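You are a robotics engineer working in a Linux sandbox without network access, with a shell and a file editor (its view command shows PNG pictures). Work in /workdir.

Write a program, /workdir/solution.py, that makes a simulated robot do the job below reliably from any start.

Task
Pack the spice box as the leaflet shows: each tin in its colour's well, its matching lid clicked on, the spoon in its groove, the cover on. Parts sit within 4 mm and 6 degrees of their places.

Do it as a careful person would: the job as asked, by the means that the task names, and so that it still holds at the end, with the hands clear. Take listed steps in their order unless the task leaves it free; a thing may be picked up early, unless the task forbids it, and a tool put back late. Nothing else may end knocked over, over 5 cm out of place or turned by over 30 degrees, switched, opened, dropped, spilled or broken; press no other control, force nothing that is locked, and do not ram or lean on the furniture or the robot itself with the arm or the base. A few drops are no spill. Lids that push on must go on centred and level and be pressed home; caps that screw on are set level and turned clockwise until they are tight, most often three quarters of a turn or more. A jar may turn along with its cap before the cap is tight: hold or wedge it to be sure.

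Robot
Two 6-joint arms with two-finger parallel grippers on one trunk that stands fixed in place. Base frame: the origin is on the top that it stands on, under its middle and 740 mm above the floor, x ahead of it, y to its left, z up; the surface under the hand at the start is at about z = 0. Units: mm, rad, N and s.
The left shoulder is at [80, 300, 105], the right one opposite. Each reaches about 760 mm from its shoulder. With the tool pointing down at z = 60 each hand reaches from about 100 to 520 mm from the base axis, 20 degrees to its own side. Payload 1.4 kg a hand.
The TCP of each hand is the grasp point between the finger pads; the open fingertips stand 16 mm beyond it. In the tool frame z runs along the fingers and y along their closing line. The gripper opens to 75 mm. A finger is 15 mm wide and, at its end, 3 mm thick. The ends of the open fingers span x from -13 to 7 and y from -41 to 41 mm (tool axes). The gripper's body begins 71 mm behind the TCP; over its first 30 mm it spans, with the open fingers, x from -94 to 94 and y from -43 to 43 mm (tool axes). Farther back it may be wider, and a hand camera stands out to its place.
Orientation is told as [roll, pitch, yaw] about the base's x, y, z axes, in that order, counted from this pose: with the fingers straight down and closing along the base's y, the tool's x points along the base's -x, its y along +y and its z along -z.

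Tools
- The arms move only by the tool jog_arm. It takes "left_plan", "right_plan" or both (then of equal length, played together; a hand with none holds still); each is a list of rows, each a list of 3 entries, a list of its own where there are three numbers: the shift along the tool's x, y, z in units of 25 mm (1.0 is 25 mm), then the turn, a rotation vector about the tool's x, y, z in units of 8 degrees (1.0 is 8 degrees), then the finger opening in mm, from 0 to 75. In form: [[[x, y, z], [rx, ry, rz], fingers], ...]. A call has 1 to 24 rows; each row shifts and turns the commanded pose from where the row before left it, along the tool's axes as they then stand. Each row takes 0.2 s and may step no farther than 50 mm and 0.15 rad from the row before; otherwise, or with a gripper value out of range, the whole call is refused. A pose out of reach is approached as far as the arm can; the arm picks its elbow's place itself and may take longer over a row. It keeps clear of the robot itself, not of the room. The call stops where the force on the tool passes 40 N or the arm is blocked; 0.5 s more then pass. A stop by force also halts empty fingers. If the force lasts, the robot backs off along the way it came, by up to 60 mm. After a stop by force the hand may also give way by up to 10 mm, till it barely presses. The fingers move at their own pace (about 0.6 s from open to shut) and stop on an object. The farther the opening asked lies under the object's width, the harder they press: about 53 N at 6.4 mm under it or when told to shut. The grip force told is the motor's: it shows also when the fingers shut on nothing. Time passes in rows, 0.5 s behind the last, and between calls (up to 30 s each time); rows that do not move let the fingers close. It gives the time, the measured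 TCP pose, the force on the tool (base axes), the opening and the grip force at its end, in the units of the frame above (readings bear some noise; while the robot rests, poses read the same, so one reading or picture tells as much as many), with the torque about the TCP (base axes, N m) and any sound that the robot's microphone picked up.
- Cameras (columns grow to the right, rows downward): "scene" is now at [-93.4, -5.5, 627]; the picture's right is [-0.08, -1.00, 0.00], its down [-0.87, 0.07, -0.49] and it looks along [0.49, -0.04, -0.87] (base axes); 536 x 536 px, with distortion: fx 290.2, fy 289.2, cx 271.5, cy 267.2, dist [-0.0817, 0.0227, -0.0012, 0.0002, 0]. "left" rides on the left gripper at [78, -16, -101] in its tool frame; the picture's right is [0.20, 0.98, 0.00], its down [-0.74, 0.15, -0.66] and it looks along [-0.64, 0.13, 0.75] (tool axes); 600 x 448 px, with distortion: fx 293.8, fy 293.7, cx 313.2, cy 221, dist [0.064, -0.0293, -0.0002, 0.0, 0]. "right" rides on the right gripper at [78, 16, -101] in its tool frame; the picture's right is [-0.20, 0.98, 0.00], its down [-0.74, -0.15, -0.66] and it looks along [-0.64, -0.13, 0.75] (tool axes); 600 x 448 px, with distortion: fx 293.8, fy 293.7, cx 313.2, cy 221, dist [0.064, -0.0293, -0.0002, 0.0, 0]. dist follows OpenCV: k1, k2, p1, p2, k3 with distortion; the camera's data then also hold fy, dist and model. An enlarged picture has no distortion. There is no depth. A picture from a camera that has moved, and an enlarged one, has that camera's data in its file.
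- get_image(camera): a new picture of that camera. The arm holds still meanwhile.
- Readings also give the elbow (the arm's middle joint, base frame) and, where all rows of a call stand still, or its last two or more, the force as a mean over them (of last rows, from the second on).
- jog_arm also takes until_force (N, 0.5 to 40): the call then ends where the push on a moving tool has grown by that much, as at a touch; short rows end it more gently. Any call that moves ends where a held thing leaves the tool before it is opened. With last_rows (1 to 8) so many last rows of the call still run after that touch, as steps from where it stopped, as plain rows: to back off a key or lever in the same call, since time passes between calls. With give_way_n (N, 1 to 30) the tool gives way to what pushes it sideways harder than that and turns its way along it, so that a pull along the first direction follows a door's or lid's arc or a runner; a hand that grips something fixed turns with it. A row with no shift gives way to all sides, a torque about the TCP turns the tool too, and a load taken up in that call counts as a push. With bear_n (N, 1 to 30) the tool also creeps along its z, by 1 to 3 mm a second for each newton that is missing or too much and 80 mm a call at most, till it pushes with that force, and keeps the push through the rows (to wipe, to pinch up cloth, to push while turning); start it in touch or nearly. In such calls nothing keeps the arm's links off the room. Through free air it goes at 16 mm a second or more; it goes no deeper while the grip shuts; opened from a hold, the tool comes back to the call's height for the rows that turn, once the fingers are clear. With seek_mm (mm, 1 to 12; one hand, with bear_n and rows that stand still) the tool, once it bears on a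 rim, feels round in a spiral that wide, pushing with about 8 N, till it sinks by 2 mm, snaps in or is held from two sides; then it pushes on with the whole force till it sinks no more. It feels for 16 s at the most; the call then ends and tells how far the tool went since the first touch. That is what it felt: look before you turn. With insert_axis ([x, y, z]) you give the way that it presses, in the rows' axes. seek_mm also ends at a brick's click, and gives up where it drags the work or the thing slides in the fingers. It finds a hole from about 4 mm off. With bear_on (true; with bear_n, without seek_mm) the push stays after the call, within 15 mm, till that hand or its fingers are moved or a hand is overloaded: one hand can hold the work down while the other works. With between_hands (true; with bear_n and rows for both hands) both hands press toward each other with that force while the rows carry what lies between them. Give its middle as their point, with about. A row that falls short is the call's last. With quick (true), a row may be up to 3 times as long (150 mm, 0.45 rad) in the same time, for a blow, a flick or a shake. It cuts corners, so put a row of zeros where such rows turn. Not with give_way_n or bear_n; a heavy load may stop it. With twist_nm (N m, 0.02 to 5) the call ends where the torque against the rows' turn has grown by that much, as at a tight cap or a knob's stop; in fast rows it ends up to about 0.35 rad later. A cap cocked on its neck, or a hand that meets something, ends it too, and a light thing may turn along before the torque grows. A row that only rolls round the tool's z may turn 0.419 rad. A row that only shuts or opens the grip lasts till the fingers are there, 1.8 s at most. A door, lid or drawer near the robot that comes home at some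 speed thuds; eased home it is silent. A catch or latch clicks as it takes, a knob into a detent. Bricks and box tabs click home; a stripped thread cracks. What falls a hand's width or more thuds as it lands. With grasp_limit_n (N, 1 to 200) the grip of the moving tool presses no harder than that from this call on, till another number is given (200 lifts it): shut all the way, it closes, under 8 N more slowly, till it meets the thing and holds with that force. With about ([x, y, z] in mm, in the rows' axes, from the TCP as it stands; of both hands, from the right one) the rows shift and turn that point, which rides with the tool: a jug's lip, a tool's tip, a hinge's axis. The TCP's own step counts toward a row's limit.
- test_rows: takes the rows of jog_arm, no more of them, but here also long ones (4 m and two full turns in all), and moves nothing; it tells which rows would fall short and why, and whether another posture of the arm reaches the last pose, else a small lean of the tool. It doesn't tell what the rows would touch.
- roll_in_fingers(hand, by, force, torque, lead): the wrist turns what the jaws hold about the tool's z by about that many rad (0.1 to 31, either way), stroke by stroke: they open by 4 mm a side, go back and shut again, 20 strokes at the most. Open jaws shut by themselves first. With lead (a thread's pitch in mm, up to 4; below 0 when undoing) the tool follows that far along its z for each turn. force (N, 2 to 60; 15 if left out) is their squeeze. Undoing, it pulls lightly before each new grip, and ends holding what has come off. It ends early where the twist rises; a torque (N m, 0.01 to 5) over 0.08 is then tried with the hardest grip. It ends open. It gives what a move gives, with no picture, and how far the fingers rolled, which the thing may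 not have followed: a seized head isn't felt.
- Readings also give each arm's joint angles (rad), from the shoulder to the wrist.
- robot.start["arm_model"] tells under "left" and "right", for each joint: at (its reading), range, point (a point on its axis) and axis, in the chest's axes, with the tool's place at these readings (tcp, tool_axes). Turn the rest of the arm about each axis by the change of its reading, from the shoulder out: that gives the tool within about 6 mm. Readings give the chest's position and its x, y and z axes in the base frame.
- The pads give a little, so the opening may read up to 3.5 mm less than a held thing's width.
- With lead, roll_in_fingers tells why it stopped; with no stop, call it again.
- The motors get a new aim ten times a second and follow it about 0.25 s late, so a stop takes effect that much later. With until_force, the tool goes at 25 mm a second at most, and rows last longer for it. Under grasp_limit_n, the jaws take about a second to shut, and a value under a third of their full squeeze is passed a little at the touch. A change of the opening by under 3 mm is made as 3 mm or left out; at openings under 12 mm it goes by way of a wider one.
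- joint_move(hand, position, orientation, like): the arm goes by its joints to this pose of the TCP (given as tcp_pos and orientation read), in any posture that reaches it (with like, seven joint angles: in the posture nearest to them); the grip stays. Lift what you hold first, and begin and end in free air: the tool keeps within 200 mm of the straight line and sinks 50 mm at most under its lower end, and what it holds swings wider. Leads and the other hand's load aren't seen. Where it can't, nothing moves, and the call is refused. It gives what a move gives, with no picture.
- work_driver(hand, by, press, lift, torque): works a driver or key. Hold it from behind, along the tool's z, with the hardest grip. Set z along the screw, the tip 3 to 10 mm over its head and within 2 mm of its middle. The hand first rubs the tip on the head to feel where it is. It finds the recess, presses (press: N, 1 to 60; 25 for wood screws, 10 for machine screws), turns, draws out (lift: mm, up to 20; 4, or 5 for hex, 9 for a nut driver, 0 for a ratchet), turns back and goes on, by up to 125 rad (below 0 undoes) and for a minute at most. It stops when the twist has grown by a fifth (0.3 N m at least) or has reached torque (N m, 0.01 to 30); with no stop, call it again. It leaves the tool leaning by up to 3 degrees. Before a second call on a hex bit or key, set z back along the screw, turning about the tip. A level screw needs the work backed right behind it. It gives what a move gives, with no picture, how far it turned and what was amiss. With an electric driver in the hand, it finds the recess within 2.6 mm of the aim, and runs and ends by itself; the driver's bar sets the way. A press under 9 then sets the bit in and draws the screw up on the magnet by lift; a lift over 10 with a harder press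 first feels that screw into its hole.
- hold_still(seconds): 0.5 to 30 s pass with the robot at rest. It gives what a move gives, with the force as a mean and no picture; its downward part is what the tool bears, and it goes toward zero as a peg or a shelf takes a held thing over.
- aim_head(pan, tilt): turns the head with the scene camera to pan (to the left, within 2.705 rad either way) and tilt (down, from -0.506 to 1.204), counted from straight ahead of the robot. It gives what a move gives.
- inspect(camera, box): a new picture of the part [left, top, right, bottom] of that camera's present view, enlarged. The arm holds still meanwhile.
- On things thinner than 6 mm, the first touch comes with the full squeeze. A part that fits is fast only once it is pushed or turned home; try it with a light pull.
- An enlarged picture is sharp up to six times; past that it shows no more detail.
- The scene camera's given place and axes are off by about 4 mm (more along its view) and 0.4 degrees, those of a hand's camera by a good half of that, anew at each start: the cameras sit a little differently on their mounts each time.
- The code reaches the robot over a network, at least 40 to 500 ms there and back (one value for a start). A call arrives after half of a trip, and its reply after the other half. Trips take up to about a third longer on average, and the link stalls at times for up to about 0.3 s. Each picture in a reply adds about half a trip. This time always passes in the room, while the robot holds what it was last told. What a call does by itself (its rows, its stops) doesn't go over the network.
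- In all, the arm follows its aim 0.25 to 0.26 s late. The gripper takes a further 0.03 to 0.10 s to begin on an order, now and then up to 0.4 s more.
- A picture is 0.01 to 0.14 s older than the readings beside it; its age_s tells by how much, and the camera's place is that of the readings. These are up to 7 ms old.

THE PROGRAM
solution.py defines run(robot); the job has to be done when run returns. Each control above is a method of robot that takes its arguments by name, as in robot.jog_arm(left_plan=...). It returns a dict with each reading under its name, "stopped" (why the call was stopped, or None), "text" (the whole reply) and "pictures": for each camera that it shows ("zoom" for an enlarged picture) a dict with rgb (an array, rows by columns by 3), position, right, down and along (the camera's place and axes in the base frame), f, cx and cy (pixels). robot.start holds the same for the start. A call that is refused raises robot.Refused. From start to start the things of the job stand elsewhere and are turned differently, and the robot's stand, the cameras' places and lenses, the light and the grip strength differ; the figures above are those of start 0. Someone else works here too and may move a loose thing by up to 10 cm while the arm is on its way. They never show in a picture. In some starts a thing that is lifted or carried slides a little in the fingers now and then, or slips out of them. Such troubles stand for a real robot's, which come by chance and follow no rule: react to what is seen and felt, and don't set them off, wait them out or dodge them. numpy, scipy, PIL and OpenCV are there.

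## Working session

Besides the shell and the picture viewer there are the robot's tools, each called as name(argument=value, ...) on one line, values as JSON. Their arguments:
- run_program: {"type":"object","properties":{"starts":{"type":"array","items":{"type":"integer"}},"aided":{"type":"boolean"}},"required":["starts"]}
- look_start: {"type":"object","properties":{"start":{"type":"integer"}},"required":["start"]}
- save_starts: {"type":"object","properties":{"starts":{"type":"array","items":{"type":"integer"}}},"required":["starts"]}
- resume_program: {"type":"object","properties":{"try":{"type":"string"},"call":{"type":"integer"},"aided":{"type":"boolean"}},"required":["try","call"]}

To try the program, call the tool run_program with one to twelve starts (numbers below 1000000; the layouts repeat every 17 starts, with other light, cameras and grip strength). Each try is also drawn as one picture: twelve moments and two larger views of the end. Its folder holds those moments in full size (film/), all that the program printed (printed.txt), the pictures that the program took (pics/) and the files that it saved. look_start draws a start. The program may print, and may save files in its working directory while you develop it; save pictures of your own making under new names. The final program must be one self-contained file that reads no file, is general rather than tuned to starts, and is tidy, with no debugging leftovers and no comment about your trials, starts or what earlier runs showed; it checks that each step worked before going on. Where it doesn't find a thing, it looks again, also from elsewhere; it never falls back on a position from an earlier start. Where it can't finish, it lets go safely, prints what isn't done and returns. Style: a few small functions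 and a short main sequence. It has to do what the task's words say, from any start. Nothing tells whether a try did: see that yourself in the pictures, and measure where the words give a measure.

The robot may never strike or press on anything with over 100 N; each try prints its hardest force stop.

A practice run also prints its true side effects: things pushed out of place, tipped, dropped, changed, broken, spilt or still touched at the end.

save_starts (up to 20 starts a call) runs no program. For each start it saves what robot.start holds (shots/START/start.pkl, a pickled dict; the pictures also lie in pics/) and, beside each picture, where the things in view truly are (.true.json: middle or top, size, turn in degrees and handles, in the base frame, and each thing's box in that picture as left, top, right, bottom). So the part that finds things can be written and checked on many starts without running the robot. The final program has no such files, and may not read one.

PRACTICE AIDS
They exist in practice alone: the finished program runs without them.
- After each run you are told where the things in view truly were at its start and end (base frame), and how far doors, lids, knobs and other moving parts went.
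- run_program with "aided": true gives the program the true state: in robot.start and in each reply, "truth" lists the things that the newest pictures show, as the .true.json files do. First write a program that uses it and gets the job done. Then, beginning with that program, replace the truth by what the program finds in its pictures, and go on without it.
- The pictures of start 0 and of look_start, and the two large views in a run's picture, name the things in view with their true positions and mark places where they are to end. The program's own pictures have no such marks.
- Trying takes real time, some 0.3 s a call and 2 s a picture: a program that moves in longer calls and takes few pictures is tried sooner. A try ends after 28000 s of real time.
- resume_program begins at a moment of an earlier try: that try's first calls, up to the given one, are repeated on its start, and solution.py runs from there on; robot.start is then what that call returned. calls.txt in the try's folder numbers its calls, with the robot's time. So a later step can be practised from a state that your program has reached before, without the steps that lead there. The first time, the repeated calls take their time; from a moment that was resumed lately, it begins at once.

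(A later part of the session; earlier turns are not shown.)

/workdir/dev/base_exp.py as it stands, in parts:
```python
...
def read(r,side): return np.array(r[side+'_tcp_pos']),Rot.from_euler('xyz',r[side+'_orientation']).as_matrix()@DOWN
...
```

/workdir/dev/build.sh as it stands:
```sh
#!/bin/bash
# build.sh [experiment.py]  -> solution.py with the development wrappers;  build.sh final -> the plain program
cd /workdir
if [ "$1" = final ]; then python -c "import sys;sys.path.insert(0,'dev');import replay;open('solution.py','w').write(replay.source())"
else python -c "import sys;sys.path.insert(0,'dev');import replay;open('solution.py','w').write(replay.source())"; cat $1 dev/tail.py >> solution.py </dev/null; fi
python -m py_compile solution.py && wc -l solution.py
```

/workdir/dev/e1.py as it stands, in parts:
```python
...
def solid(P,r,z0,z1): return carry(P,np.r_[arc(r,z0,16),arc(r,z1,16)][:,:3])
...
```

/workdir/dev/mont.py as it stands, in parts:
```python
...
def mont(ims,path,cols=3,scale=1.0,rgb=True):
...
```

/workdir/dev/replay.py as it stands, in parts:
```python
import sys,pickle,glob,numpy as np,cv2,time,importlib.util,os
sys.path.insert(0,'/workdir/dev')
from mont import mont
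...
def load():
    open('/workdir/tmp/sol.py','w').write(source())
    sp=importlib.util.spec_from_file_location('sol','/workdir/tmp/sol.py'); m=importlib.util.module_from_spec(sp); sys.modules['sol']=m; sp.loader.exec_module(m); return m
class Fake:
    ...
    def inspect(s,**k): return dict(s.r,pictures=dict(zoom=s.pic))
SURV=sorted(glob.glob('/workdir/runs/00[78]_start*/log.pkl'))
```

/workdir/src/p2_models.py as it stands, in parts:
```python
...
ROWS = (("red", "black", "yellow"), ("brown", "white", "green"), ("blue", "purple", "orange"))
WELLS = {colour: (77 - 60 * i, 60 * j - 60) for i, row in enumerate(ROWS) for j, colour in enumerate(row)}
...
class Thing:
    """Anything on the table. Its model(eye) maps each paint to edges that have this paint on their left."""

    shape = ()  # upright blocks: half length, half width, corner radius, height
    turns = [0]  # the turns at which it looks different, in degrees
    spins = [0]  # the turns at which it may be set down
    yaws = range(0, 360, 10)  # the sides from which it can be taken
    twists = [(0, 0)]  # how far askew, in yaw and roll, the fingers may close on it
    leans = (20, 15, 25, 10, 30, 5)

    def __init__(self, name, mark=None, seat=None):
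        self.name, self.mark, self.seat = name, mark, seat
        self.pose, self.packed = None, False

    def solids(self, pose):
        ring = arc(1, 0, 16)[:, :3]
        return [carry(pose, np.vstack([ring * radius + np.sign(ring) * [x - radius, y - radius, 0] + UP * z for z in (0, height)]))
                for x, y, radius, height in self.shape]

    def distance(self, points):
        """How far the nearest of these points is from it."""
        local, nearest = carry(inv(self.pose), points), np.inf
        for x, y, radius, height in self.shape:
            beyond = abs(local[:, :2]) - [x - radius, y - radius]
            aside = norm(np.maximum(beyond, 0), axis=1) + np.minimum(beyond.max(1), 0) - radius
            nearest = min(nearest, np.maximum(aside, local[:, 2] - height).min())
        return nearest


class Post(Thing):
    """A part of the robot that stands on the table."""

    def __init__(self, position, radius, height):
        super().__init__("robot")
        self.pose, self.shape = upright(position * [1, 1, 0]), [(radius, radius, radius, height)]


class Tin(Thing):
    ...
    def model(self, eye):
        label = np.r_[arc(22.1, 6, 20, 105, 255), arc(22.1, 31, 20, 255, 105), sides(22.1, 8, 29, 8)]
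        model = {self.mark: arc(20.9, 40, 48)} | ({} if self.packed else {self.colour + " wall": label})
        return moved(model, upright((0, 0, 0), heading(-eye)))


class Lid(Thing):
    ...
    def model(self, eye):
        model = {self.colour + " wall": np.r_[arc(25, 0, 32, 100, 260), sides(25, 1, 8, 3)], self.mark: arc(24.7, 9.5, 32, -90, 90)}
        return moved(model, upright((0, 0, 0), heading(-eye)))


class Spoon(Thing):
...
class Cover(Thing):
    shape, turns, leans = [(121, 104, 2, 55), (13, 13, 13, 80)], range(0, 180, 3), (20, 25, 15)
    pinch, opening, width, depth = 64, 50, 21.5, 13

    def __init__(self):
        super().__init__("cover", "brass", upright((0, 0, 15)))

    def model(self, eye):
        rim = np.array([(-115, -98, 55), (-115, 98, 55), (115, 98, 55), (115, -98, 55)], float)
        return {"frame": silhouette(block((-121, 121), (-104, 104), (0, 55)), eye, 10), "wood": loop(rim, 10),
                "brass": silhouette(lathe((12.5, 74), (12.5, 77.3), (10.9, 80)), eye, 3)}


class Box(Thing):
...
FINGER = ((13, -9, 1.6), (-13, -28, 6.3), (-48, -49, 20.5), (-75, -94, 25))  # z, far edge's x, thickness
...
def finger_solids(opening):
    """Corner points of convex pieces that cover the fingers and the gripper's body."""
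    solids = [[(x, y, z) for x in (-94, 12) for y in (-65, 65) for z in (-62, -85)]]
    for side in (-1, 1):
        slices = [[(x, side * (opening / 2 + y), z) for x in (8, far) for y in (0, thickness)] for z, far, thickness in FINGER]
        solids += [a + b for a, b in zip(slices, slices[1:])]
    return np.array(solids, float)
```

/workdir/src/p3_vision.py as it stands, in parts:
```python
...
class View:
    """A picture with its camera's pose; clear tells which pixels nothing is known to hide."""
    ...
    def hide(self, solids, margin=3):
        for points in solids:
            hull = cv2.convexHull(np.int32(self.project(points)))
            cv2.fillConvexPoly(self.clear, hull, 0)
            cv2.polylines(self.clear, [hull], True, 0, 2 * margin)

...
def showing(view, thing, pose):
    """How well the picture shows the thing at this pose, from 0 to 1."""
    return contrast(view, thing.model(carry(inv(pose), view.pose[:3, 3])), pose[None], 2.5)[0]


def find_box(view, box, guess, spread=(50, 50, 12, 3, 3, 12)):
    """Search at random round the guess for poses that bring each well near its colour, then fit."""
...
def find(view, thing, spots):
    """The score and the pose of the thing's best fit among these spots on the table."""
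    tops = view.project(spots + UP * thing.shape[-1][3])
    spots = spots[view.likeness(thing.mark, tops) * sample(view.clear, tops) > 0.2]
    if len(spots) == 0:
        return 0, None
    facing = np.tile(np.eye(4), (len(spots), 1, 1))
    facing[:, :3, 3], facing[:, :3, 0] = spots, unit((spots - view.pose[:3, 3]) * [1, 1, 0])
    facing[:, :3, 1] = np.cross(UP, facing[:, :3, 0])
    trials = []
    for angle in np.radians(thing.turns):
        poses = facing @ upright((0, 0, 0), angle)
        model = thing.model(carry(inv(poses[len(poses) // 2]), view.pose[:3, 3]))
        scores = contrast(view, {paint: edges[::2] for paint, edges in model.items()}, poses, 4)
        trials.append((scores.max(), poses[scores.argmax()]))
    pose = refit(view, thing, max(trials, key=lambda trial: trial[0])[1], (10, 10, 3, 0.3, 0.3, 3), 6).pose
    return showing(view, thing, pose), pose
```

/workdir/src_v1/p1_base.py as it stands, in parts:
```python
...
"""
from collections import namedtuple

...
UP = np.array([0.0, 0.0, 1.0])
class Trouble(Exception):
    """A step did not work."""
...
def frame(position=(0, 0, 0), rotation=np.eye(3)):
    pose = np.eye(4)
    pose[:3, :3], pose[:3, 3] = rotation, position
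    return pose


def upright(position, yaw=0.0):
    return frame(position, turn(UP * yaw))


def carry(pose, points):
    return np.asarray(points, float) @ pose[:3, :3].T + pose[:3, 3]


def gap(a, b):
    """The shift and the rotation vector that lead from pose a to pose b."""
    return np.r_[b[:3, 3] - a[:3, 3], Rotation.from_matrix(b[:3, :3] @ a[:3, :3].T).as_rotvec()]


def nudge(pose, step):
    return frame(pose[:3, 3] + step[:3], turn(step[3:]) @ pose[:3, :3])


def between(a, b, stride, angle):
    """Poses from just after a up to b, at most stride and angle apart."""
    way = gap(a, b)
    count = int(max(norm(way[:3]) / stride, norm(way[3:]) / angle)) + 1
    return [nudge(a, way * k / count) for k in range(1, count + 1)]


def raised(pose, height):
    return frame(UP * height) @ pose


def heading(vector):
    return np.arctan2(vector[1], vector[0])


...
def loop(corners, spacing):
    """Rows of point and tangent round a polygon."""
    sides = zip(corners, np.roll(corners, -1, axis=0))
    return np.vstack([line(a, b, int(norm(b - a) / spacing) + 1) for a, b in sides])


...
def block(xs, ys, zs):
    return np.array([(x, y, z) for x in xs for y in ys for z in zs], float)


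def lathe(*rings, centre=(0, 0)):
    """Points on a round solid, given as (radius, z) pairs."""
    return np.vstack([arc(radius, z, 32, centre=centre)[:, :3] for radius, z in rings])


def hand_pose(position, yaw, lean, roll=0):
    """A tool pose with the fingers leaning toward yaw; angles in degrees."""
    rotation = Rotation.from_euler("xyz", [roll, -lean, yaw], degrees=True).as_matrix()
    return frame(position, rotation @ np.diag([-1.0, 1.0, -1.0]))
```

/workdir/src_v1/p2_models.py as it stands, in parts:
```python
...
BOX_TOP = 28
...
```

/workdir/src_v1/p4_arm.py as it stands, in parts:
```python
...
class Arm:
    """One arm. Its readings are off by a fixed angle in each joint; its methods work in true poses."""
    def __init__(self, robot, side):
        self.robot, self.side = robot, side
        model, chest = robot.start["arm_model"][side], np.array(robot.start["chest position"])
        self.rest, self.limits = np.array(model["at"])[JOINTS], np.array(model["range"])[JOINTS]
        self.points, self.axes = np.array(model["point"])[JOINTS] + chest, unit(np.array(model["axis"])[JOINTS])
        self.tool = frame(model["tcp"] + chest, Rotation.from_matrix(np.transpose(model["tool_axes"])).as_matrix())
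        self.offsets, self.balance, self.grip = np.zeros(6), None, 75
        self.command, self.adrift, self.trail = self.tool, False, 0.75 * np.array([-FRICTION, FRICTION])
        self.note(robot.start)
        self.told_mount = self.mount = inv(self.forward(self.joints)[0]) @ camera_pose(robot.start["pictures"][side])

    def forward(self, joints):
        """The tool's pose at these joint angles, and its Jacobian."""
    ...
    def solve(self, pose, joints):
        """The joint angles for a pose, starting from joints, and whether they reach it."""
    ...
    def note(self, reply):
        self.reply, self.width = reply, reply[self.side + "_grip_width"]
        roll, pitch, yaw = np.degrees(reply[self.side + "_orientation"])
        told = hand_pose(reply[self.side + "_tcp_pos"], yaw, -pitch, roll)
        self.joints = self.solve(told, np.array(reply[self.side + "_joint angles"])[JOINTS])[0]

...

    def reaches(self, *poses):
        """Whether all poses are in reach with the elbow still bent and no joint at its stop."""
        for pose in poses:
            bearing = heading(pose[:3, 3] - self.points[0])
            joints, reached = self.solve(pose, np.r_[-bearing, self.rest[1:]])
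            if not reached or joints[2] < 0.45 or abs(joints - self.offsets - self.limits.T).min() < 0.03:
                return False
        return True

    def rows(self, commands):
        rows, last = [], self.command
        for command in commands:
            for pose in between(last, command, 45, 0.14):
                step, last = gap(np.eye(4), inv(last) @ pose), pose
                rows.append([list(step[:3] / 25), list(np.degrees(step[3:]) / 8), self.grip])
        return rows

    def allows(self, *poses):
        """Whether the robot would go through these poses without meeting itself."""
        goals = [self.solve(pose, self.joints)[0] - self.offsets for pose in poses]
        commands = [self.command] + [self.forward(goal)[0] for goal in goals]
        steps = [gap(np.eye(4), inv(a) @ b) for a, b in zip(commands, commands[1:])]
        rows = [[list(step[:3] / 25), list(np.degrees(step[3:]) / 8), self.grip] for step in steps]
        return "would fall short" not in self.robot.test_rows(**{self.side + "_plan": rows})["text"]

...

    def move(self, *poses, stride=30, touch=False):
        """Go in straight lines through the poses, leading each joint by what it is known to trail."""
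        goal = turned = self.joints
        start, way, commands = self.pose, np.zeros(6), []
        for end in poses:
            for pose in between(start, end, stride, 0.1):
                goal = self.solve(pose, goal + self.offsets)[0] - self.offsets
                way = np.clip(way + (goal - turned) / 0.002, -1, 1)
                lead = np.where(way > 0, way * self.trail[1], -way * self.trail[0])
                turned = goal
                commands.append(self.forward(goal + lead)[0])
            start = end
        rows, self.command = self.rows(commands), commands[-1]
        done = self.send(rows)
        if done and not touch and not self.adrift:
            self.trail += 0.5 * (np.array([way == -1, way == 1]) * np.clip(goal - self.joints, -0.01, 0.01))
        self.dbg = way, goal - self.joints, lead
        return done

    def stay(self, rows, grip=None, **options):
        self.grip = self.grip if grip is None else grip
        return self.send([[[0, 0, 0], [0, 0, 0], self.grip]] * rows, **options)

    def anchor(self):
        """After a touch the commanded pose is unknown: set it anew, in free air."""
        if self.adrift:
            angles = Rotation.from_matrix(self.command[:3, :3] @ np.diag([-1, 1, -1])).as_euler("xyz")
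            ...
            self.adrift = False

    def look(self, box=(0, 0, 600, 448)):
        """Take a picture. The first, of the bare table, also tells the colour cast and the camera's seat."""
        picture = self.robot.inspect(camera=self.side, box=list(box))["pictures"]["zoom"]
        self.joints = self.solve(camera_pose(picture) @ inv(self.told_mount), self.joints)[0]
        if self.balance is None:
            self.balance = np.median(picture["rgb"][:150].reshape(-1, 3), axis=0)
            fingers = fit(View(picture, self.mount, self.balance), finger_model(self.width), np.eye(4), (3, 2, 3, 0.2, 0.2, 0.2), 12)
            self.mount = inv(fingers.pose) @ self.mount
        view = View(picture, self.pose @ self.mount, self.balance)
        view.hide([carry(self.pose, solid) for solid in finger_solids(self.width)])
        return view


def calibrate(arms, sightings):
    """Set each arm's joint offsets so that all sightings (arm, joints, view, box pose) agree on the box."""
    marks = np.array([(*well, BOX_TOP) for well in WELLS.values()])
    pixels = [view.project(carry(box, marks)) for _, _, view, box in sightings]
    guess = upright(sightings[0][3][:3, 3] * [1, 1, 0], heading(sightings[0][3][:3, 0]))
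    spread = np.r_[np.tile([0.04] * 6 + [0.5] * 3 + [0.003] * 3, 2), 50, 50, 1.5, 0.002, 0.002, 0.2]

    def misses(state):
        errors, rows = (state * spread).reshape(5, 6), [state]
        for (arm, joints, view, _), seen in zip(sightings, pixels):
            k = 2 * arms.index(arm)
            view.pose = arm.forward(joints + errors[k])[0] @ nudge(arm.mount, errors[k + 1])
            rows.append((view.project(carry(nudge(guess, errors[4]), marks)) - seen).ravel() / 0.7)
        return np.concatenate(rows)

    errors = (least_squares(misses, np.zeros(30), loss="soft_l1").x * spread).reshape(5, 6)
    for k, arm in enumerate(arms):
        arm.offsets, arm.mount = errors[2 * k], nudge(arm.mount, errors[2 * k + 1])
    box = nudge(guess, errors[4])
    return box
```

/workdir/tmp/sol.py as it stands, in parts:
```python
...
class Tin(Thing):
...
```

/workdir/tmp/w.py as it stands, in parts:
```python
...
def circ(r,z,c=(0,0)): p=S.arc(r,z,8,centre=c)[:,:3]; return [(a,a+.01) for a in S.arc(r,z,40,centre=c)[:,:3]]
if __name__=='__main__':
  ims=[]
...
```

View /workdir/tmp/a.png

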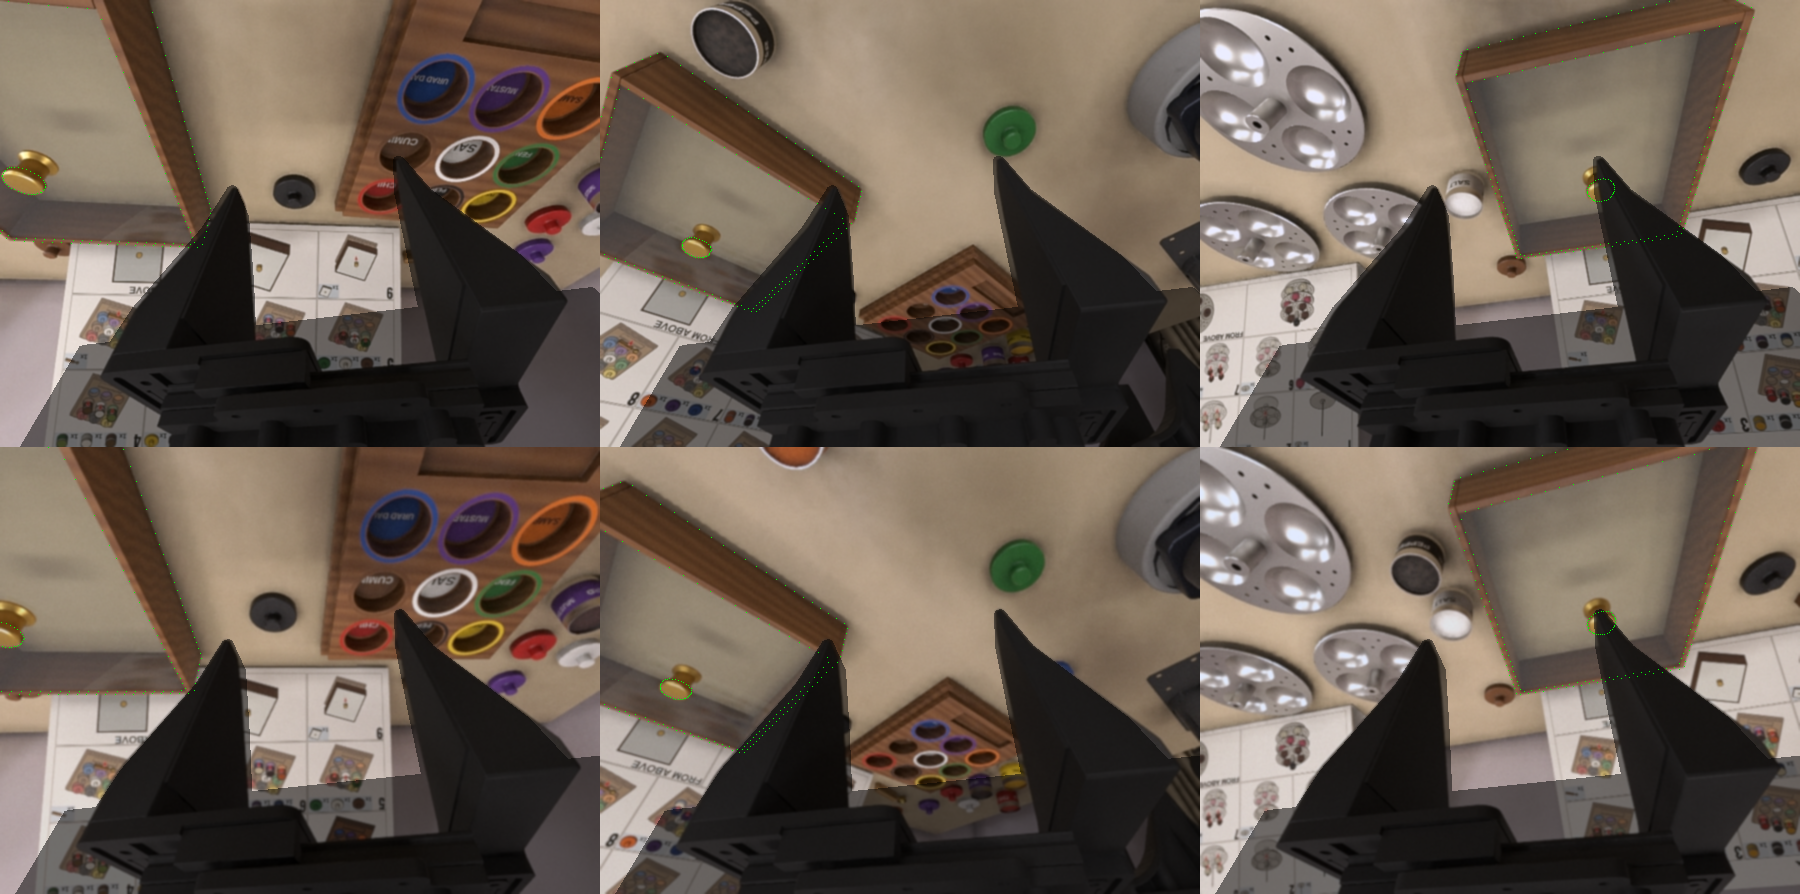

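```bash
cd /workdir && python - <<'E'
s=open('src/p2_models.py').read()
s=s.replace('''        """How far the nearest of these points is from it."""
        local, nearest = carry(inv(self.pose), points), np.inf
        for x, y, radius, height in self.shape:
            beyond = abs(local[:, :2]) - [x - radius, y - radius]
            aside = norm(np.maximum(beyond, 0), axis=1) + np.minimum(beyond.max(1), 0) - radius
            nearest = min(nearest, np.maximum(aside, local[:, 2] - height).min())
        return nearest
''','''        local, nearest = carry(inv(self.pose), points), np.inf
        for x, y, radius, height in self.shape:
            beyond = abs(local[..., :2]) - [x - radius, y - radius]
            aside = norm(np.maximum(beyond, 0), axis=-1) + np.minimum(beyond.max(-1), 0) - radius
            nearest = np.minimum(nearest, np.maximum(aside, local[..., 2] - height))
        return nearest

    def grasps(self, lean):
        """Pairs of a hand pose in its frame, and of its pose in the hand once the fingers have shut."""
        pinched, tips = frame(UP * self.pinch), frame(-UP * FINGER[0][0])
        for yaw in self.yaws:
            hand = hand_pose((0, 0, 0), yaw, lean) @ tips
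            for twist in self.twists:
                askew = Rotation.from_euler("zx", twist, degrees=True).as_matrix()
                yield pinched @ frame(rotation=askew) @ hand, inv(pinched @ hand)
''')
s=s.replace('''    leans = (20, 15, 25, 10, 30, 5)
''','''    leans = (20, 15, 25, 10, 30, 5)  # the hand's leans that let its camera guide it into its seat
    doubt = 0.4  # a lower score is no sighting
''')
s=s.replace('''    pinch, opening, width, depth = 64, 50, 21.5, 13
''','''    pinch, opening, width, depth, doubt = 64, 50, 21.5, 13, 0.25
''')
open('src/p2_models.py','w').write(s)
s=open('src/p3_vision.py').read()
s=s.replace('''    pose = refit(view, thing, max(trials, key=lambda trial: trial[0])[1], (10, 10, 3, 0.3, 0.3, 3), 6).pose
''','''    pose = max(trials, key=lambda trial: trial[0])[1]
    pose = refit(view, thing, pose, (10, 10, 3, 0.3, 0.3, 3), max(6, thing.shape[0][0] / 5)).pose
''')
open('src/p3_vision.py','w').write(s)

s=open('src/p4_arm.py').read()
s=s.replace('''        self.offsets, self.balance, self.grip = np.zeros(6), None, 75
''','''        self.offsets, self.balance, self.grip, self.heard = np.zeros(6), None, 75, ""
        self.load, self.hold = None, None  # what the fingers hold, and its pose in the tool frame
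''')
s=s.replace('''        self.reply, self.width = reply, reply[self.side + "_grip_width"]
''','''        self.reply, self.width = reply, reply[self.side + "_grip_width"]
        self.heard += str(reply.get("heard", ""))
''')
a=s.index('    def reaches'); b=s.index('    def rows')
s=s[:a]+'''    def posture(self, pose):
        """The joint angles for a pose, and whether they reach it with the elbow bent and no joint at its stop."""
        joints, reached = self.solve(pose, np.r_[-heading(pose[:3, 3] - self.points[0]), self.rest[1:]])
        return joints, reached and joints[2] > 0.45 and abs(joints - self.offsets - self.limits.T).min() > 0.03

    def swing(self, start, end):
        """Poses from start to end with all joints turning evenly."""
        count = int(norm(gap(start, end) * [1, 1, 1, 300, 300, 300]) / 38) + 2
        return [self.forward(joints)[0] for joints in np.linspace(self.posture(start)[0], self.posture(end)[0], count)]

    def outline(self, opening):
        """Points on the fingers, the gripper's body and the camera, in the tool frame."""
        fingers = [loop(solid[[0, 1, 5, 4, 6, 7, 3, 2]], 8)[:, :3] for solid in finger_solids(opening)[1:]]
        camera = self.mount[:3, 3] + block(*[(-16, 16)] * 3)
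        return np.vstack([*fingers, finger_solids(opening)[1:].reshape(-1, 3), lathe((45, -71), (45, -110)), camera])

'''+s[b:]
s=s.replace('''                lead = np.where(way > 0, way * self.trail[1], -way * self.trail[0])
''','''                lead = ((1 - way) * self.trail[0] + (1 + way) * self.trail[1]) / 2
''')
s=s.replace("def move(self, *poses, stride=30, touch=False):","def move(self, *poses, stride=40, touch=False):")
s=s.replace("for pose in between(start, end, stride, 0.1):","for pose in between(start, end, stride, 0.13):")
s=s.replace('''        goals = [self.solve(pose, self.joints)[0] - self.offsets for pose in poses]
''','''        goals = [self.posture(pose)[0] - self.offsets for pose in poses[::-(len(poses) // 24 + 1)][::-1]]
''')
s=s.replace('''    def look(self, box=(0, 0, 600, 448)):
        """Take a picture. The first, of the bare table, also tells the colour cast and the camera's seat."""
        picture = self.robot.inspect(camera=self.side, box=list(box))["pictures"]["zoom"]
''','''    def look(self, at=None, zoom=2.0):
        """Take a picture, enlarged round a point if one is given. The first, of the bare table,
        also tells the colour cast and the camera's seat."""
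        lens = self.robot.start["pictures"][self.side]
        size = np.array(lens["rgb"].shape[1::-1])
        corner, zoom = (0, 0), 1 if at is None else zoom
        if at is not None:
            ray = carry(inv(self.pose @ self.mount), at)
            corner = np.clip(ray[:2] / ray[2] * lens["f"] + [lens["cx"], lens["cy"]] - size / zoom / 2, 0, size - size / zoom)
        box = [int(edge) for edge in (*corner, *(corner + size / zoom))]
        picture = self.robot.inspect(camera=self.side, box=box)["pictures"]["zoom"]
''')
s=s.replace('''    box = nudge(guess, errors[4])
    return box
''','''    return nudge(guess, errors[4])
''')
s=s.replace("view.hide([carry(self.pose, solid) for solid in finger_solids(self.width)])","view.hide(carry(self.pose, finger_solids(self.width)))")
s=s.replace('''    marks = np.array([(*well, BOX_TOP) for well in WELLS.values()])''','''    marks = np.array([(*well, 28) for well in WELLS.values()])''')
open('src/p4_arm.py','w').write(s)
E
cat > src/p5_task.py <<'E'
# ---------------------------------------------------------------- the job

# Where each hand goes to look over the table: position, yaw and lean. It waits at the last.
LOOKOUTS = {
    "left": [((170, 130, 180), -58, 5), ((330, 200, 170), -20, 10), ((340, 110, 170), 0, 15), ((400, 150, 150), -60, 20),
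             ((450, 300, 170), 0, 20), ((230, 330, 160), 5, 10), ((165, 315, 140), 5, 7), ((300, 330, 200), 5, 10)],
    "right": [((150, -170, 180), 55, 5), ((330, -20, 160), 15, 15), ((340, 40, 160), 50, 20), ((420, 20, 150), 60, 30),
              ((300, -200, 180), 30, 10), ((450, -370, 170), -10, 20), ((165, -320, 140), -10, 7), ((300, -310, 200), 0, 10)],
}
TABLE = block(range(30, 740, 4), range(-520, 520, 4), [0])
HOVER = 45


def position(pose):
    return pose[:3, 3]


class Bench:
    """The arms and all that is known to stand on the table."""

    def __init__(self, robot):
        self.arms = self.left, self.right = Arm(robot, "left"), Arm(robot, "right")
        self.busy = None
        self.posts = [Post(np.zeros(3), 60, 600)] + [Post(arm.points[0], 55, 150) for arm in self.arms]
        self.box, self.cover = Box(), Cover()
        self.parts = [kind(colour) for row in ROWS for kind in (Tin, Lid) for colour in row] + [Spoon(), self.cover]

    def others(self, *these):
        return [thing for thing in [self.box, *self.parts] if thing.pose is not None and thing not in these]

    # ---- moving

    def route(self, arm, goal):
        """Poses that lead to goal, just high enough to pass over everything."""
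        points = arm.outline(max(arm.width, arm.grip))
        if arm.load:
            points = np.r_[points, loop(arm.load.solids(arm.hold)[0][:16], 12)[:, :3]]
        for height in range(60, 230, 10):
            way = arm.swing(*[raised(pose, max(0, height - pose[2, 3])) for pose in (arm.pose, goal)])
            swept = np.array([carry(pose, points) for pose in way])
            if all(thing.distance(swept).min() > 14 for thing in self.others(arm.load)):
                break
        return way + [goal]

    def travel(self, arm, goal):
        self.clear_for(arm)
        arm.anchor()
        if not arm.move(*self.route(arm, goal)):
            raise Trouble(f"the {arm.side} arm was stopped on its way")

    def clear_for(self, arm):
        """Send the other arm to where it waits."""
        if self.busy not in (None, arm):
            self.travel(self.busy, hand_pose(*LOOKOUTS[self.busy.side][-1]))
        self.busy = arm

    def usable(self, arm, thing, hands, opening, costs=0):
        """Numbers of those hand poses that are free and in reach, the roomiest and easiest first."""
        points = np.array([carry(hand, arm.outline(opening)) for hand in hands])
        room = np.min([other.distance(points).min(1) for other in self.others(thing) + self.posts], axis=0)
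        easiest = [hand_pose(position(hand), np.degrees(heading(position(hand) - arm.points[0])), 20) for hand in hands]
        strain = np.array([abs(gap(easy, hand)[5]) for easy, hand in zip(easiest, hands)])
        for k in np.argsort(8 * strain + costs - np.minimum(room, 14)):
            if room[k] > 1 and strain[k] < 1.8 and arm.posture(raised(hands[k], HOVER))[1] and arm.posture(hands[k])[1]:
                yield k

    def landings(self, arm, thing, hold, goal):
        """Poses in which the arm can set the thing down at goal."""
        goals = [goal @ upright((0, 0, 0), spin) for spin in np.radians(thing.spins)]
        return (goals[k] for k in self.usable(arm, thing, [goal @ inv(hold) for goal in goals], thing.width + 12))

    def passable(self, arm, hand):
        self.clear_for(arm)
        return arm.allows(*self.route(arm, raised(hand, HOVER)), hand)

    def plan(self, arm, thing, leans, goals):
        """A hand pose for taking the thing, its pose in that hand, and the first goal it can be brought to."""
        for lean in leans:
            hands, holds = zip(*[(thing.pose @ hand, hold) for hand, hold in thing.grasps(lean)])
            askew = np.array([norm(gap(thing.pose, hand @ hold)[3:]) for hand, hold in zip(hands, holds)])
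            for k in islice(self.usable(arm, thing, hands, thing.opening, 30 * askew), 8):
                goal = next((goal for goal in goals if next(self.landings(arm, thing, holds[k], goal), None) is not None), None)
                if goal is not None and self.passable(arm, hands[k]):
                    return arm, hands[k], holds[k], goal
        return None

    def free_places(self, thing):
        """Bare places on the table that both arms reach, the roomiest first."""
        yaw = heading(self.box.pose[:3, 0])
        places = [upright(spot, yaw) for spot in block(range(200, 340, 20), range(-160, 100, 20), [0])]
        points = np.array([loop(thing.solids(place)[0][:16], 12)[:, :3] for place in places])
        room = np.min([other.distance(points).min(1) for other in self.others(thing) + self.posts], axis=0)
        far = np.array([max(norm(position(place) - arm.points[0]) for arm in self.arms) for place in places])
        return [places[k] for k in np.argsort(0.2 * far - np.minimum(room, 45))[:5] if room[k] > 10]

    # ---- finding

    def spot(self, views, things, spots=TABLE):
        """Find things in pictures. Where two claim one place, the better match has it."""
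        for thing in things:
            thing.pose = None
        for other in self.others():
            spots = spots[other.distance(spots) > 8]
        finds = []
        for view in views:
            view.hide([big.solids(big.pose)[0] for big in (self.box, self.cover) if big.pose is not None], 0)
            near = spots[norm(spots - position(view.pose), axis=1) < 420]
            finds += [(*find(view, thing, near), thing) for thing in things]
            view.maps.clear()
        for score, pose, thing in sorted(finds, key=lambda find: -find[0]):
            if thing.pose is None and score > thing.doubt and all(other.distance(position(pose)) > 8 for other in self.others()):
                thing.pose = pose

    def survey(self):
        """Look over the whole table, calibrate both arms on the box, and find the parts."""
        shots, sightings = [], []
        for arm in self.arms:
            arm.move(raised(arm.pose, 40))
            for lookout in LOOKOUTS[arm.side]:
                self.travel(arm, hand_pose(*lookout))
                view = arm.look()
                shots.append((arm, arm.joints, view))
                found = find_box(view, self.box, upright((400, 110, 0)))
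                if found.share > 0.7 and found.count > 90:
                    sightings.append((arm, arm.joints, view, found.pose))
        self.box.pose = calibrate(self.arms, sightings)
        for arm, joints, view in shots:
            view.pose = arm.forward(joints + arm.offsets)[0] @ arm.mount
        for things in ([self.cover], self.parts[:-1]):
            self.spot([view for _, _, view in shots], things)

    def search(self, thing):
        views = []
        for arm in self.arms:
            arm.grip = 75
            for lookout in LOOKOUTS[arm.side]:
                self.travel(arm, hand_pose(*lookout))
                views.append(arm.look())
        self.spot(views, [thing])
        if thing.pose is None:
            raise Trouble(f"the {thing.name} is not to be seen")

    def place_box(self, pose):
        self.box.pose = pose
        for part in self.parts:
            if part.packed:
                part.pose = pose @ part.seat

    def find_box_again(self, view):
        found = refit(view, self.box, self.box.pose, (3, 3, 2, 0.2, 0.2, 0.5), 10)
        self.place_box(upright(position(found.pose), heading(found.pose[:3, 0])))

    # ---- handling

    def check_hold(self, arm):
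        if abs(arm.width - arm.load.width) > 5:
            arm.load.pose = None
            raise Trouble(f"the {arm.load.name} is not in the fingers")

    def look_at_load(self, arm):
        """Measure how the load sits in the fingers; returns the picture with the load blanked out."""
        self.check_hold(arm)
        pose = arm.pose @ arm.hold
        view = arm.look(position(pose))
        found = refit(view, arm.load, pose, (3, 2, 3, 3, 5, 3), 10)
        arm.hold = inv(arm.pose) @ found.pose
        view.hide(arm.load.solids(found.pose))
        return view

    def pick(self, arm, thing, hand, hold):
        arm.grip, planned = thing.opening, position(thing.pose)
        self.travel(arm, raised(hand, HOVER))
        self.spot([arm.look()], [thing], TABLE[norm(TABLE - planned, axis=1) < 140])
        if thing.pose is None or norm(position(thing.pose) - planned) > 15:
            raise Trouble(f"the {thing.name} is not where it was")
        for height in (20, 0, 0):
            goal = frame(position(thing.pose) - planned + UP * height) @ hand
            if norm(gap(arm.pose, goal)[:3]) < 2.5:
                break
            if not arm.move(goal, stride=15):
                raise Trouble(f"the fingers met something at the {thing.name}")
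            found = refit(arm.look(position(thing.pose)), thing, thing.pose, (3, 3, 3, 0.3, 0.3, 2), 10)
            if found.share < 0.25:
                raise Trouble(f"the {thing.name} is not where it was")
            thing.pose = found.pose
        arm.stay(1, grip=0)
        arm.load, arm.hold = thing, hold
        self.check_hold(arm)
        arm.move(raised(arm.pose, 25), stride=15)
        self.look_at_load(arm)

    def approach(self, arm, goal):
        """Bring the load over goal, turned as suits the hand best; returns that pose."""
        for landing in self.landings(arm, arm.load, arm.hold, goal):
            if self.passable(arm, landing @ inv(arm.hold)):
                self.travel(arm, raised(landing, HOVER) @ inv(arm.hold))
                return landing
        raise Trouble(f"the {arm.load.name} can't be brought to its place")

    def let_go(self, arm):
        arm.load.pose = arm.pose @ arm.hold
        arm.stay(3, grip=arm.width + 12)
        arm.load = None
        arm.move(raised(arm.pose, HOVER), stride=15)

    def set_down(self, arm, place):
        thing, place = arm.load, self.approach(arm, place)
        self.look_at_load(arm)
        arm.move(raised(place, 8) @ inv(arm.hold), stride=15)
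        arm.move(raised(place, -3) @ inv(arm.hold), stride=4, touch=True)
        self.check_hold(arm)
        self.let_go(arm)
        thing.pose = place

    def seat(self, arm):
        """Line the load up over its seat by sight, lower it, and check that it is home."""
        thing = arm.load
        seat = inv(self.box.pose) @ self.approach(arm, self.box.pose @ thing.seat)
        for height in (thing.depth + 15, thing.depth + 6, thing.depth + 5, thing.depth + 5):
            self.find_box_again(self.look_at_load(arm))
            goal = raised(self.box.pose @ seat, height)
            miss = gap(arm.pose @ arm.hold, goal)
            if norm(miss[:2]) < 1.5 and abs(miss[2]) < 4:
                break
            arm.move(goal @ inv(arm.hold), stride=15)
        arm.heard = ""
        arm.move(raised(self.box.pose @ seat, -4) @ inv(arm.hold), stride=4, touch=True)
        if isinstance(thing, Lid):
            self.click(arm)
        elif gap(self.box.pose @ seat, arm.pose @ arm.hold)[2] > 4:
            raise Trouble(f"the {thing.name} does not go in")
        self.check_hold(arm)
        self.let_go(arm)
        self.confirm(arm, thing)

    def click(self, arm):
        for force in (14, 22, 30, 36):
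            if "snap" not in arm.heard:
                arm.stay(6, bear_n=force, insert_axis=[float(part) for part in -arm.pose[2, :3]])
        if "snap" not in arm.heard:
            raise Trouble(f"the {arm.load.name} does not click")

    def confirm(self, arm, thing):
        thing.packed = True
        view = arm.look(position(thing.pose), 1.5)
        self.find_box_again(view)
        found = refit(view, thing, thing.pose, (2, 2, 3, 3, 3, 3), 10)
        if isinstance(thing, (Tin, Lid)):
            self.box.tops[thing.colour] = thing

    def recover(self):
        """Put down whatever a hand still holds, and lift the hands."""
        for arm in self.arms:
            if arm.load and arm.load.pose is not None:
                arm.move(raised(arm.pose, 25), stride=15)
                self.set_down(arm, self.free_places(arm.load)[0])
            arm.load = None

    def advance(self, thing):
        """Bring a part to its seat or, if the left arm can't, to a place from where it can."""
        if thing.pose is None:
            self.search(thing)
        direct = self.plan(self.left, thing, thing.leans, [self.box.pose @ thing.seat])
        nearest = min(self.arms, key=lambda arm: norm(position(thing.pose) - arm.points[0]))
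        plan = direct or self.plan(nearest, thing, (*thing.leans, 35, 40, 45, 50), self.free_places(thing))
        if plan is None:
            thing.pose = None
            raise Trouble(f"no hand can take the {thing.name}")
        arm, hand, hold, goal = plan
        self.pick(arm, thing, hand, hold)
        if direct:
            self.seat(arm)
        else:
            self.set_down(arm, goal)

    def pack(self, thing):
        for _ in range(6):
            try:
                self.recover()
                self.advance(thing)
            except Trouble as trouble:
                print(trouble)
            if thing.packed:
                return True
        return False


def run(robot):
    bench = Bench(robot)
    bench.survey()
    for part in bench.parts:
        if not bench.pack(part):
            break
    bench.recover()
    bench.clear_for(None)
    missing = [part.name for part in bench.parts if not part.packed]
    print("Not packed: " + ", ".join(missing) if missing else "The spice box is packed.")
E
sed -i 's/^from collections import namedtuple/from collections import namedtuple\nfrom itertools import islice/' src/p1_base.py
cat > dev/tail.py <<'E'


# ======== development wrappers (not part of the final program)
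import pickle as _pk, sys as _sys, traceback as _tb, time as _time
np.set_printoptions(suppress=True, linewidth=200, precision=1)
LOG = []
_OUT = open("out.txt", "w")
_T = [0.0, 0]
def say(*a):
    print(f"{_T[0]:6.1f} #{_T[1]}", *[f"{x:.2f}" if isinstance(x, float) else x for x in a], file=_OUT, flush=True)
class _Proxy:
    def __init__(s, r): s._r = r; s.start = r.start; s.Refused = r.Refused; s.truth = None
    def __getattr__(s, name):
        def call(**k):
            r = getattr(s._r, name)(**k); _T[1] += 1
            _T[0] = r.get("t", _T[0])
            if r.get("truth"): s.truth = r["truth"]
            odd = {a: b for a, b in r.items() if not a.startswith(("left_", "right_", "chest", "left joints", "right joints")) and a not in ("text", "t", "pictures", "truth") and b is not None}
            if name == "test_rows":
                if "would fall short" in r["text"]: say("   > test_rows", r["text"][:150])
            elif odd and name != "inspect": say("   >", name, {a: b for a, b in k.items() if "plan" not in a and a != "insert_axis"}, odd)
            return r
        return call
_vinit = View.__init__
def _vi(s, picture, pose, balance, *a, **k):
    _vinit(s, picture, pose, balance, *a, **k); s.id = len(LOG)
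    LOG.append(dict(pic={a: b for a, b in picture.items() if a != "rgb"}, call=_T[1], pose=pose, balance=balance, t=_T[0], fits=[]))
View.__init__ = _vi
_refit = refit
def refit(view, thing, pose, spread, *a, **k):
    F = _refit(view, thing, pose, spread, *a, **k); who = _sys._getframe(1).f_code.co_name
    LOG[view.id]["pose"] = view.pose
    if who != "find" or showing(view, thing, F.pose) > .3:
        LOG[view.id]["fits"].append(dict(name=thing.name, who=who, model={p: np.float32(e) for p, e in thing.model(carry(inv(pose), view.pose[:3, 3])).items()}, prior=pose, spread=spread, pose=F.pose, share=F.share, count=F.count, clear=cv2.imencode(".png", np.uint8(view.clear))[1]))
    if who not in ("find", "find_box"):
        g = gap(pose, F.pose); say("      fit", who, thing.name, f"v{view.id} {F.share:.2f}/{F.count} sc{showing(view, thing, F.pose):.2f}", "d", g[:3], np.degrees(g[3:]), "at", F.pose[:3, 3])
    return F
_move = Arm.move
MOVES = []
def _mv(s, *p, **k):
    r = _move(s, *p, **k); g = gap(p[-1], s.pose); MOVES.append((s.side, _T[0], *s.dbg, g, s.width, k, s.joints))
    say("      move", s.side[0], _sys._getframe(1).f_code.co_name, p[-1][:3, 3], "err", g[:3], np.degrees(g[3:]), "F", s.reply[s.side + "_wrist_force"], "w", s.width); return r
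Arm.move = _mv
def _ypl(P):
    e = Rotation.from_matrix(P[:3, :3] @ np.diag([-1, 1, -1])).as_euler("xyz", degrees=True); return f"yaw {e[2]:.0f} lean {-e[1]:.0f} roll {e[0]:.0f}"
def _wrap(name, before=None, after=None):
    f = getattr(Bench, name)
    def g(s, *a, **k):
        if before: before(s, *a, **k)
        try: r = f(s, *a, **k)
        except Trouble as e:
            if name in ("advance", "recover"): say("TROUBLE", e)
            raise
        if after: after(s, *a, **k)
        return r
    setattr(Bench, name, g)
_wrap("advance", lambda s, t: say("== advance", t.name, None if t.pose is None else t.pose[:3, 3]))
_wrap("recover")
_wrap("search", lambda s, t: say("  SEARCH", t.name))
_wrap("pick", lambda s, arm, t, hand, hold: say("  pick", arm.side, t.name, hand[:3, 3], _ypl(hand)))
_wrap("seat", lambda s, arm: say("  seat", arm.load.name))
_wrap("set_down", lambda s, arm, p: say("  set_down", arm.load.name, p[:3, 3]))
_wrap("let_go", lambda s, arm: say("  let_go", _ypl(arm.pose), "in box", (inv(s.box.pose @ arm.load.seat) @ arm.pose @ arm.hold)[:3, 3], "F", arm.reply[arm.side + "_wrist_force"]))
_wrap("spot", None, lambda s, v, ts, *a: say("   spot", *[f"{t.name}{None if t.pose is None else t.pose[:3, 3].round().astype(int)}" for t in ts]))
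_wrap("survey", None, lambda s: say("box", s.box.pose[:3, 3], np.degrees(heading(s.box.pose[:3, 0])), *[np.degrees(a.offsets) for a in s.arms]))
_run = run
def run(robot):
    try: _run(_Proxy(robot))
    except Exception: say(_tb.format_exc()); print("CRASH", _tb.format_exc()[-300:])
    _pk.dump(MOVES, open("moves.pkl", "wb")); _pk.dump(LOG, open("log.pkl", "wb"))
E
cat > dev/show.py <<'E'
# show.py run ids... : overlays of logged fits
import sys; sys.path.insert(0,'/workdir/dev')
from replay import *
class Lazy(dict):
    def __missing__(s,k): return cv2.imread(s['file'])[...,::-1].copy()
def views(run,S=None):
    S=S or load(); d=sorted(glob.glob(f'/workdir/runs/{run}*'))[0]; out=pickle.load(open(d+'/log.pkl','rb'))
    for l in out: l['pic']=Lazy(l['pic'],file=f"{d}/pics/{l['call']:03d}_zoom.png")
    return S,out
def overlay(S,l,fits=None):
    v=S.View(l['pic'],l['pose'],l['balance']); im=l['pic']['rgb']
    for f in (l['fits'] if fits is None else fits):
        for p,e in f['model'].items():
            for u in v.outline(e,f['pose'])[0]: cv2.circle(im,tuple(np.clip(u,-999,999).round().astype(int)),1,(0,255,0) if f['share']>.5 else (255,0,255),-1)
    return im
if __name__=='__main__':
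    S=load(); ims=[]; L=None
    for a in sys.argv[1:]:
        if '_' in a: L=views(a,S)[1]; continue
        if a.startswith('t'): t=float(a[1:]); i=int(np.argmin([abs(l['t']-t)-1e-6*k for k,l in enumerate(L)]))
        else: i=int(a)
        im=overlay(S,L[i]); cv2.putText(im,f"{i} t{L[i]['t']:.0f}",(4,20),0,.7,(255,255,255),2); ims.append(im)
    n=len(ims); mont(ims,'/workdir/tmp/a.png',min(n,2) if n in(1,2,4) else 3 if n<=9 else 4,1 if n<=4 else .8 if n<=9 else .65)
E
cat > dev/dry.py <<'E'
# dry run of the planning and moving code against a perfect arm with perfect sight
import sys; sys.path.insert(0,'/workdir/dev')
from replay import *
S=load()
D=pickle.load(open('/workdir/tmp/surv.pkl','rb'))
for k in map(int,sys.argv[1:]):
    f,box,views,truth=D[k]; start=pickle.load(open(f,'rb'))['start']
    class R:
        def test_rows(s,**k): return dict(text='')
    r=R(); r.start=start; B=S.Bench(r); B.box.pose=box
    for v in views: v.colour=v.colour.astype(np.float32); v.clear=v.clear.astype(np.float32); v.maps={}
    t0=time.time(); B.spot(views,[B.cover]); B.spot(views,B.parts[:-1]); print(f,time.time()-t0)
    B.clear_for=lambda a:None
    for t in B.parts:
        if t.pose is None: print(t.name,'MISSING'); continue
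        for n in range(2):
            t0=time.time()
            direct=B.plan(B.left,t,t.leans,[box@t.seat]); near=min(B.arms,key=lambda a:np.linalg.norm(t.pose[:3,3]-a.points[0]))
            p=direct or B.plan(near,t,(*t.leans,35,40,45,50),B.free_places(t))
            if p is None: print(t.name,t.pose[:3,3],'NO PLAN'); break
            arm,hand,hold,goal=p; e=S.Rotation.from_matrix(hand[:3,:3]@np.diag([-1,1,-1])).as_euler('xyz',degrees=True)
            room=min(o.distance(S.carry(hand,arm.outline(t.opening))).min() for o in B.others(t)+B.posts)
            print(f'{t.name:11}',t.pose[:2,3].round(),arm.side,e.round(),f'room {room:.0f}','' if direct else goal[:2,3],f'{time.time()-t0:.1f}s')
            t.pose=goal
            if direct: break
    for v in views: v.colour=None
E
python dev/dry.py 2 4
```

```text
/workdir/runs/008_start0/log.pkl 15.79203987121582
red tin     [430. 363.] left [  0. -20.  12.] room 15  0.2s
black tin   [ 214. -304.] right [ -0. -20. -28.] room 14 [200. -20.] 1.4s
black tin   [200. -20.] left [  0. -20. -64.] room 32  0.2s
yellow tin  [363. 268.] left [  0. -20.  -7.] room 14  0.2s
red lid     [520. 282.] left [  0. -20.   1.] room 27  0.2s
black lid   [487. -49.] left [ -0. -25. -39.] room 13  0.8s
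yellow lid  [168. 175.] left [  0. -20. -18.] room 27  0.2s
brown tin   [349. 364.] left [  0. -20.  15.] room 43  0.2s
white tin   [ 419. -405.] right [  0. -20. -75.] room 13 [200. -20.] 1.6s
white tin   [200. -20.] left [  0. -20. -64.] room 32  0.2s
green tin   [210. 247.] left [ -0. -20.  14.] room 28  0.4s
brown lid   [ 606. -401.] right [  0. -25.   8.] room 22 [200. -20.] 2.0s
brown lid   [200. -20.] left [  0. -20. -64.] room 37  0.2s
white lid   [518. 358.] left [ -0. -20.   6.] room 35  0.3s
green lid   [123. -76.] left [ -0. -20. -81.] room 17  0.3s
blue tin    [268. 338.] left [ -0. -20.  15.] room 26  0.2s
purple tin  [441. 290.] left [  0. -20.   3.] room 32  0.2s
orange tin  [ 154. -398.] right [  0. -20.   8.] room 13 [200. -20.] 1.4s
orange tin  [200. -20.] left [  0. -20. -64.] room 32  0.2s
blue lid    [186.  97.] left [ -0. -20. -61.] room 41  0.2s
purple lid  [591. 311.] left [ -0. -20.  -2.] room 38  0.3s
orange lid  [661. 252.] left [ -0. -35.  -4.] room 25 [200. -20.] 3.0s
orange lid  [200. -20.] left [  0. -20. -64.] room 37  0.3s
spoon       [598. 169.] left [ -0. -35. -68.] room 32 [220. -40.] 0.9s
spoon       [220. -40.] right [ -0. -35.  -4.] room 12 [220. -40.] 0.8s
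cover       [ 403. -256.] right [  0. -20.   9.] room 159 [ 200. -100.] 0.9s
cover       [ 200. -100.] left [  0. -20. -74.] room 42  0.1s
/workdir/runs/008_start11/log.pkl 15.320553064346313
red tin     [423. 362.] left [  0. -20.  13.] room 32  0.3s
black tin   [ 333. -408.] right [ -0. -20.   9.] room 14 [200.   0.] 1.7s
black tin   [200.   0.] left [ -0. -20. -70.] room 24  0.2s
yellow tin  [350. 275.] left [ -0. -20.  -6.] room 29  0.2s
red lid     [497. 268.] left [ -0. -20.  -5.] room 28  0.2s
black lid   [453. -54.] left [ -0. -20. -45.] room 18  0.3s
yellow lid  [210. 176.] left [  0. -20. -23.] room 22  0.3s
brown tin   [332. 384.] left [  0. -20.  12.] room 44  0.2s
white tin   [ 396. -399.] right [ -0. -20.   2.] room 7 [200.   0.] 1.6s
white tin   [200.   0.] left [ -0. -20. -70.] room 24  0.2s
green tin   [225. 275.] left [ -0. -20.  16.] room 17  0.3s
brown lid   [ 583. -397.] right [  0. -20. -15.] room 17 [200.   0.] 1.6s
brown lid   [200.   0.] left [ -0. -20. -70.] room 31  0.2s
white lid   [512. 344.] left [ -0. -20.   4.] room 34  0.2s
green lid   [114. -64.] left [ -0. -20. -99.] room 17  0.3s
blue tin    [250. 378.] left [  0. -20.  27.] room 19  0.3s
purple tin  [416. 259.] left [  0. -20. -10.] room 15  0.2s
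orange tin [ 151.24 -268.16    4.16] NO PLAN
blue lid    [168.  99.] left [ -0. -20. -58.] room 42  0.2s
purple lid  [583. 286.] left [  0. -20.   1.] room 35  0.2s
orange lid  [664. 251.] left [  0. -35.  -5.] room 31 [200. -40.] 3.0s
orange lid  [200. -40.] left [ -0. -20. -70.] room 37  0.2s
spoon       [584. 175.] left [ 12. -36. -99.] room 39 [200. -60.] 1.1s
spoon       [200. -60.] right [  0. -35.  10.] room 13 [220. -60.] 0.7s
cover [ 399.28 -248.17   -0.79] NO PLAN
```

```bash
cd /workdir && python - <<'E'
s=open('src/p5_task.py').read()
s=s.replace('''    def usable(self, arm, thing, hands, opening, costs=0):
        """Numbers of those hand poses that are free and in reach, the roomiest and easiest first."""
        points = np.array([carry(hand, arm.outline(opening)) for hand in hands])
        room = np.min([other.distance(points).min(1) for other in self.others(thing) + self.posts], axis=0)
''','''    def usable(self, arm, thing, place, hands, opening, costs=0):
        """Numbers of those hand poses round the thing at place that are free and in reach, the roomiest and easiest first."""
        outline = arm.outline(opening)
        points = np.array([carry(hand, outline) for hand in hands])
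        around = [other for other in self.others(thing) + self.posts if other.distance(position(place)) > 0]
        room = np.min([other.distance(points).min(1) for other in around], axis=0)
''')
s=s.replace("self.usable(arm, thing, [goal @ inv(hold) for goal in goals]","self.usable(arm, thing, goal, [goal @ inv(hold) for goal in goals]")
s=s.replace("self.usable(arm, thing, hands, thing.opening","self.usable(arm, thing, thing.pose, hands, thing.opening")
open('src/p5_task.py','w').write(s)
E
cat > dev/e3.py <<'E'
def run(robot):
    B=Bench(robot); A=B.right; A.grip=64; A.move(hand_pose((260,-300,130),0,10))
    T=Tin('red')
    for p in ((150,-268),(155,-400),(185,-300),(215,-300),(245,-300)):
        for lean in (-20,-10,0,10,20):
            row=''
            b=np.degrees(heading(np.array([*p,0])-A.points[0]))
            for dy in range(-105,106,15):
                h=upright((*p,30))@hand_pose((0,0,0),b+dy,lean)@frame(-UP*13)
                if not (A.posture(h)[1] and A.posture(raised(h,45))[1]): row+='.'; continue
                row+='O' if A.allows(*A.swing(A.pose,raised(h,45)),h) else 'x'
            say('ROW',p,f'{lean:3}',row)
E
dev/build.sh dev/e3.py
```

```text
992 solution.py
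```

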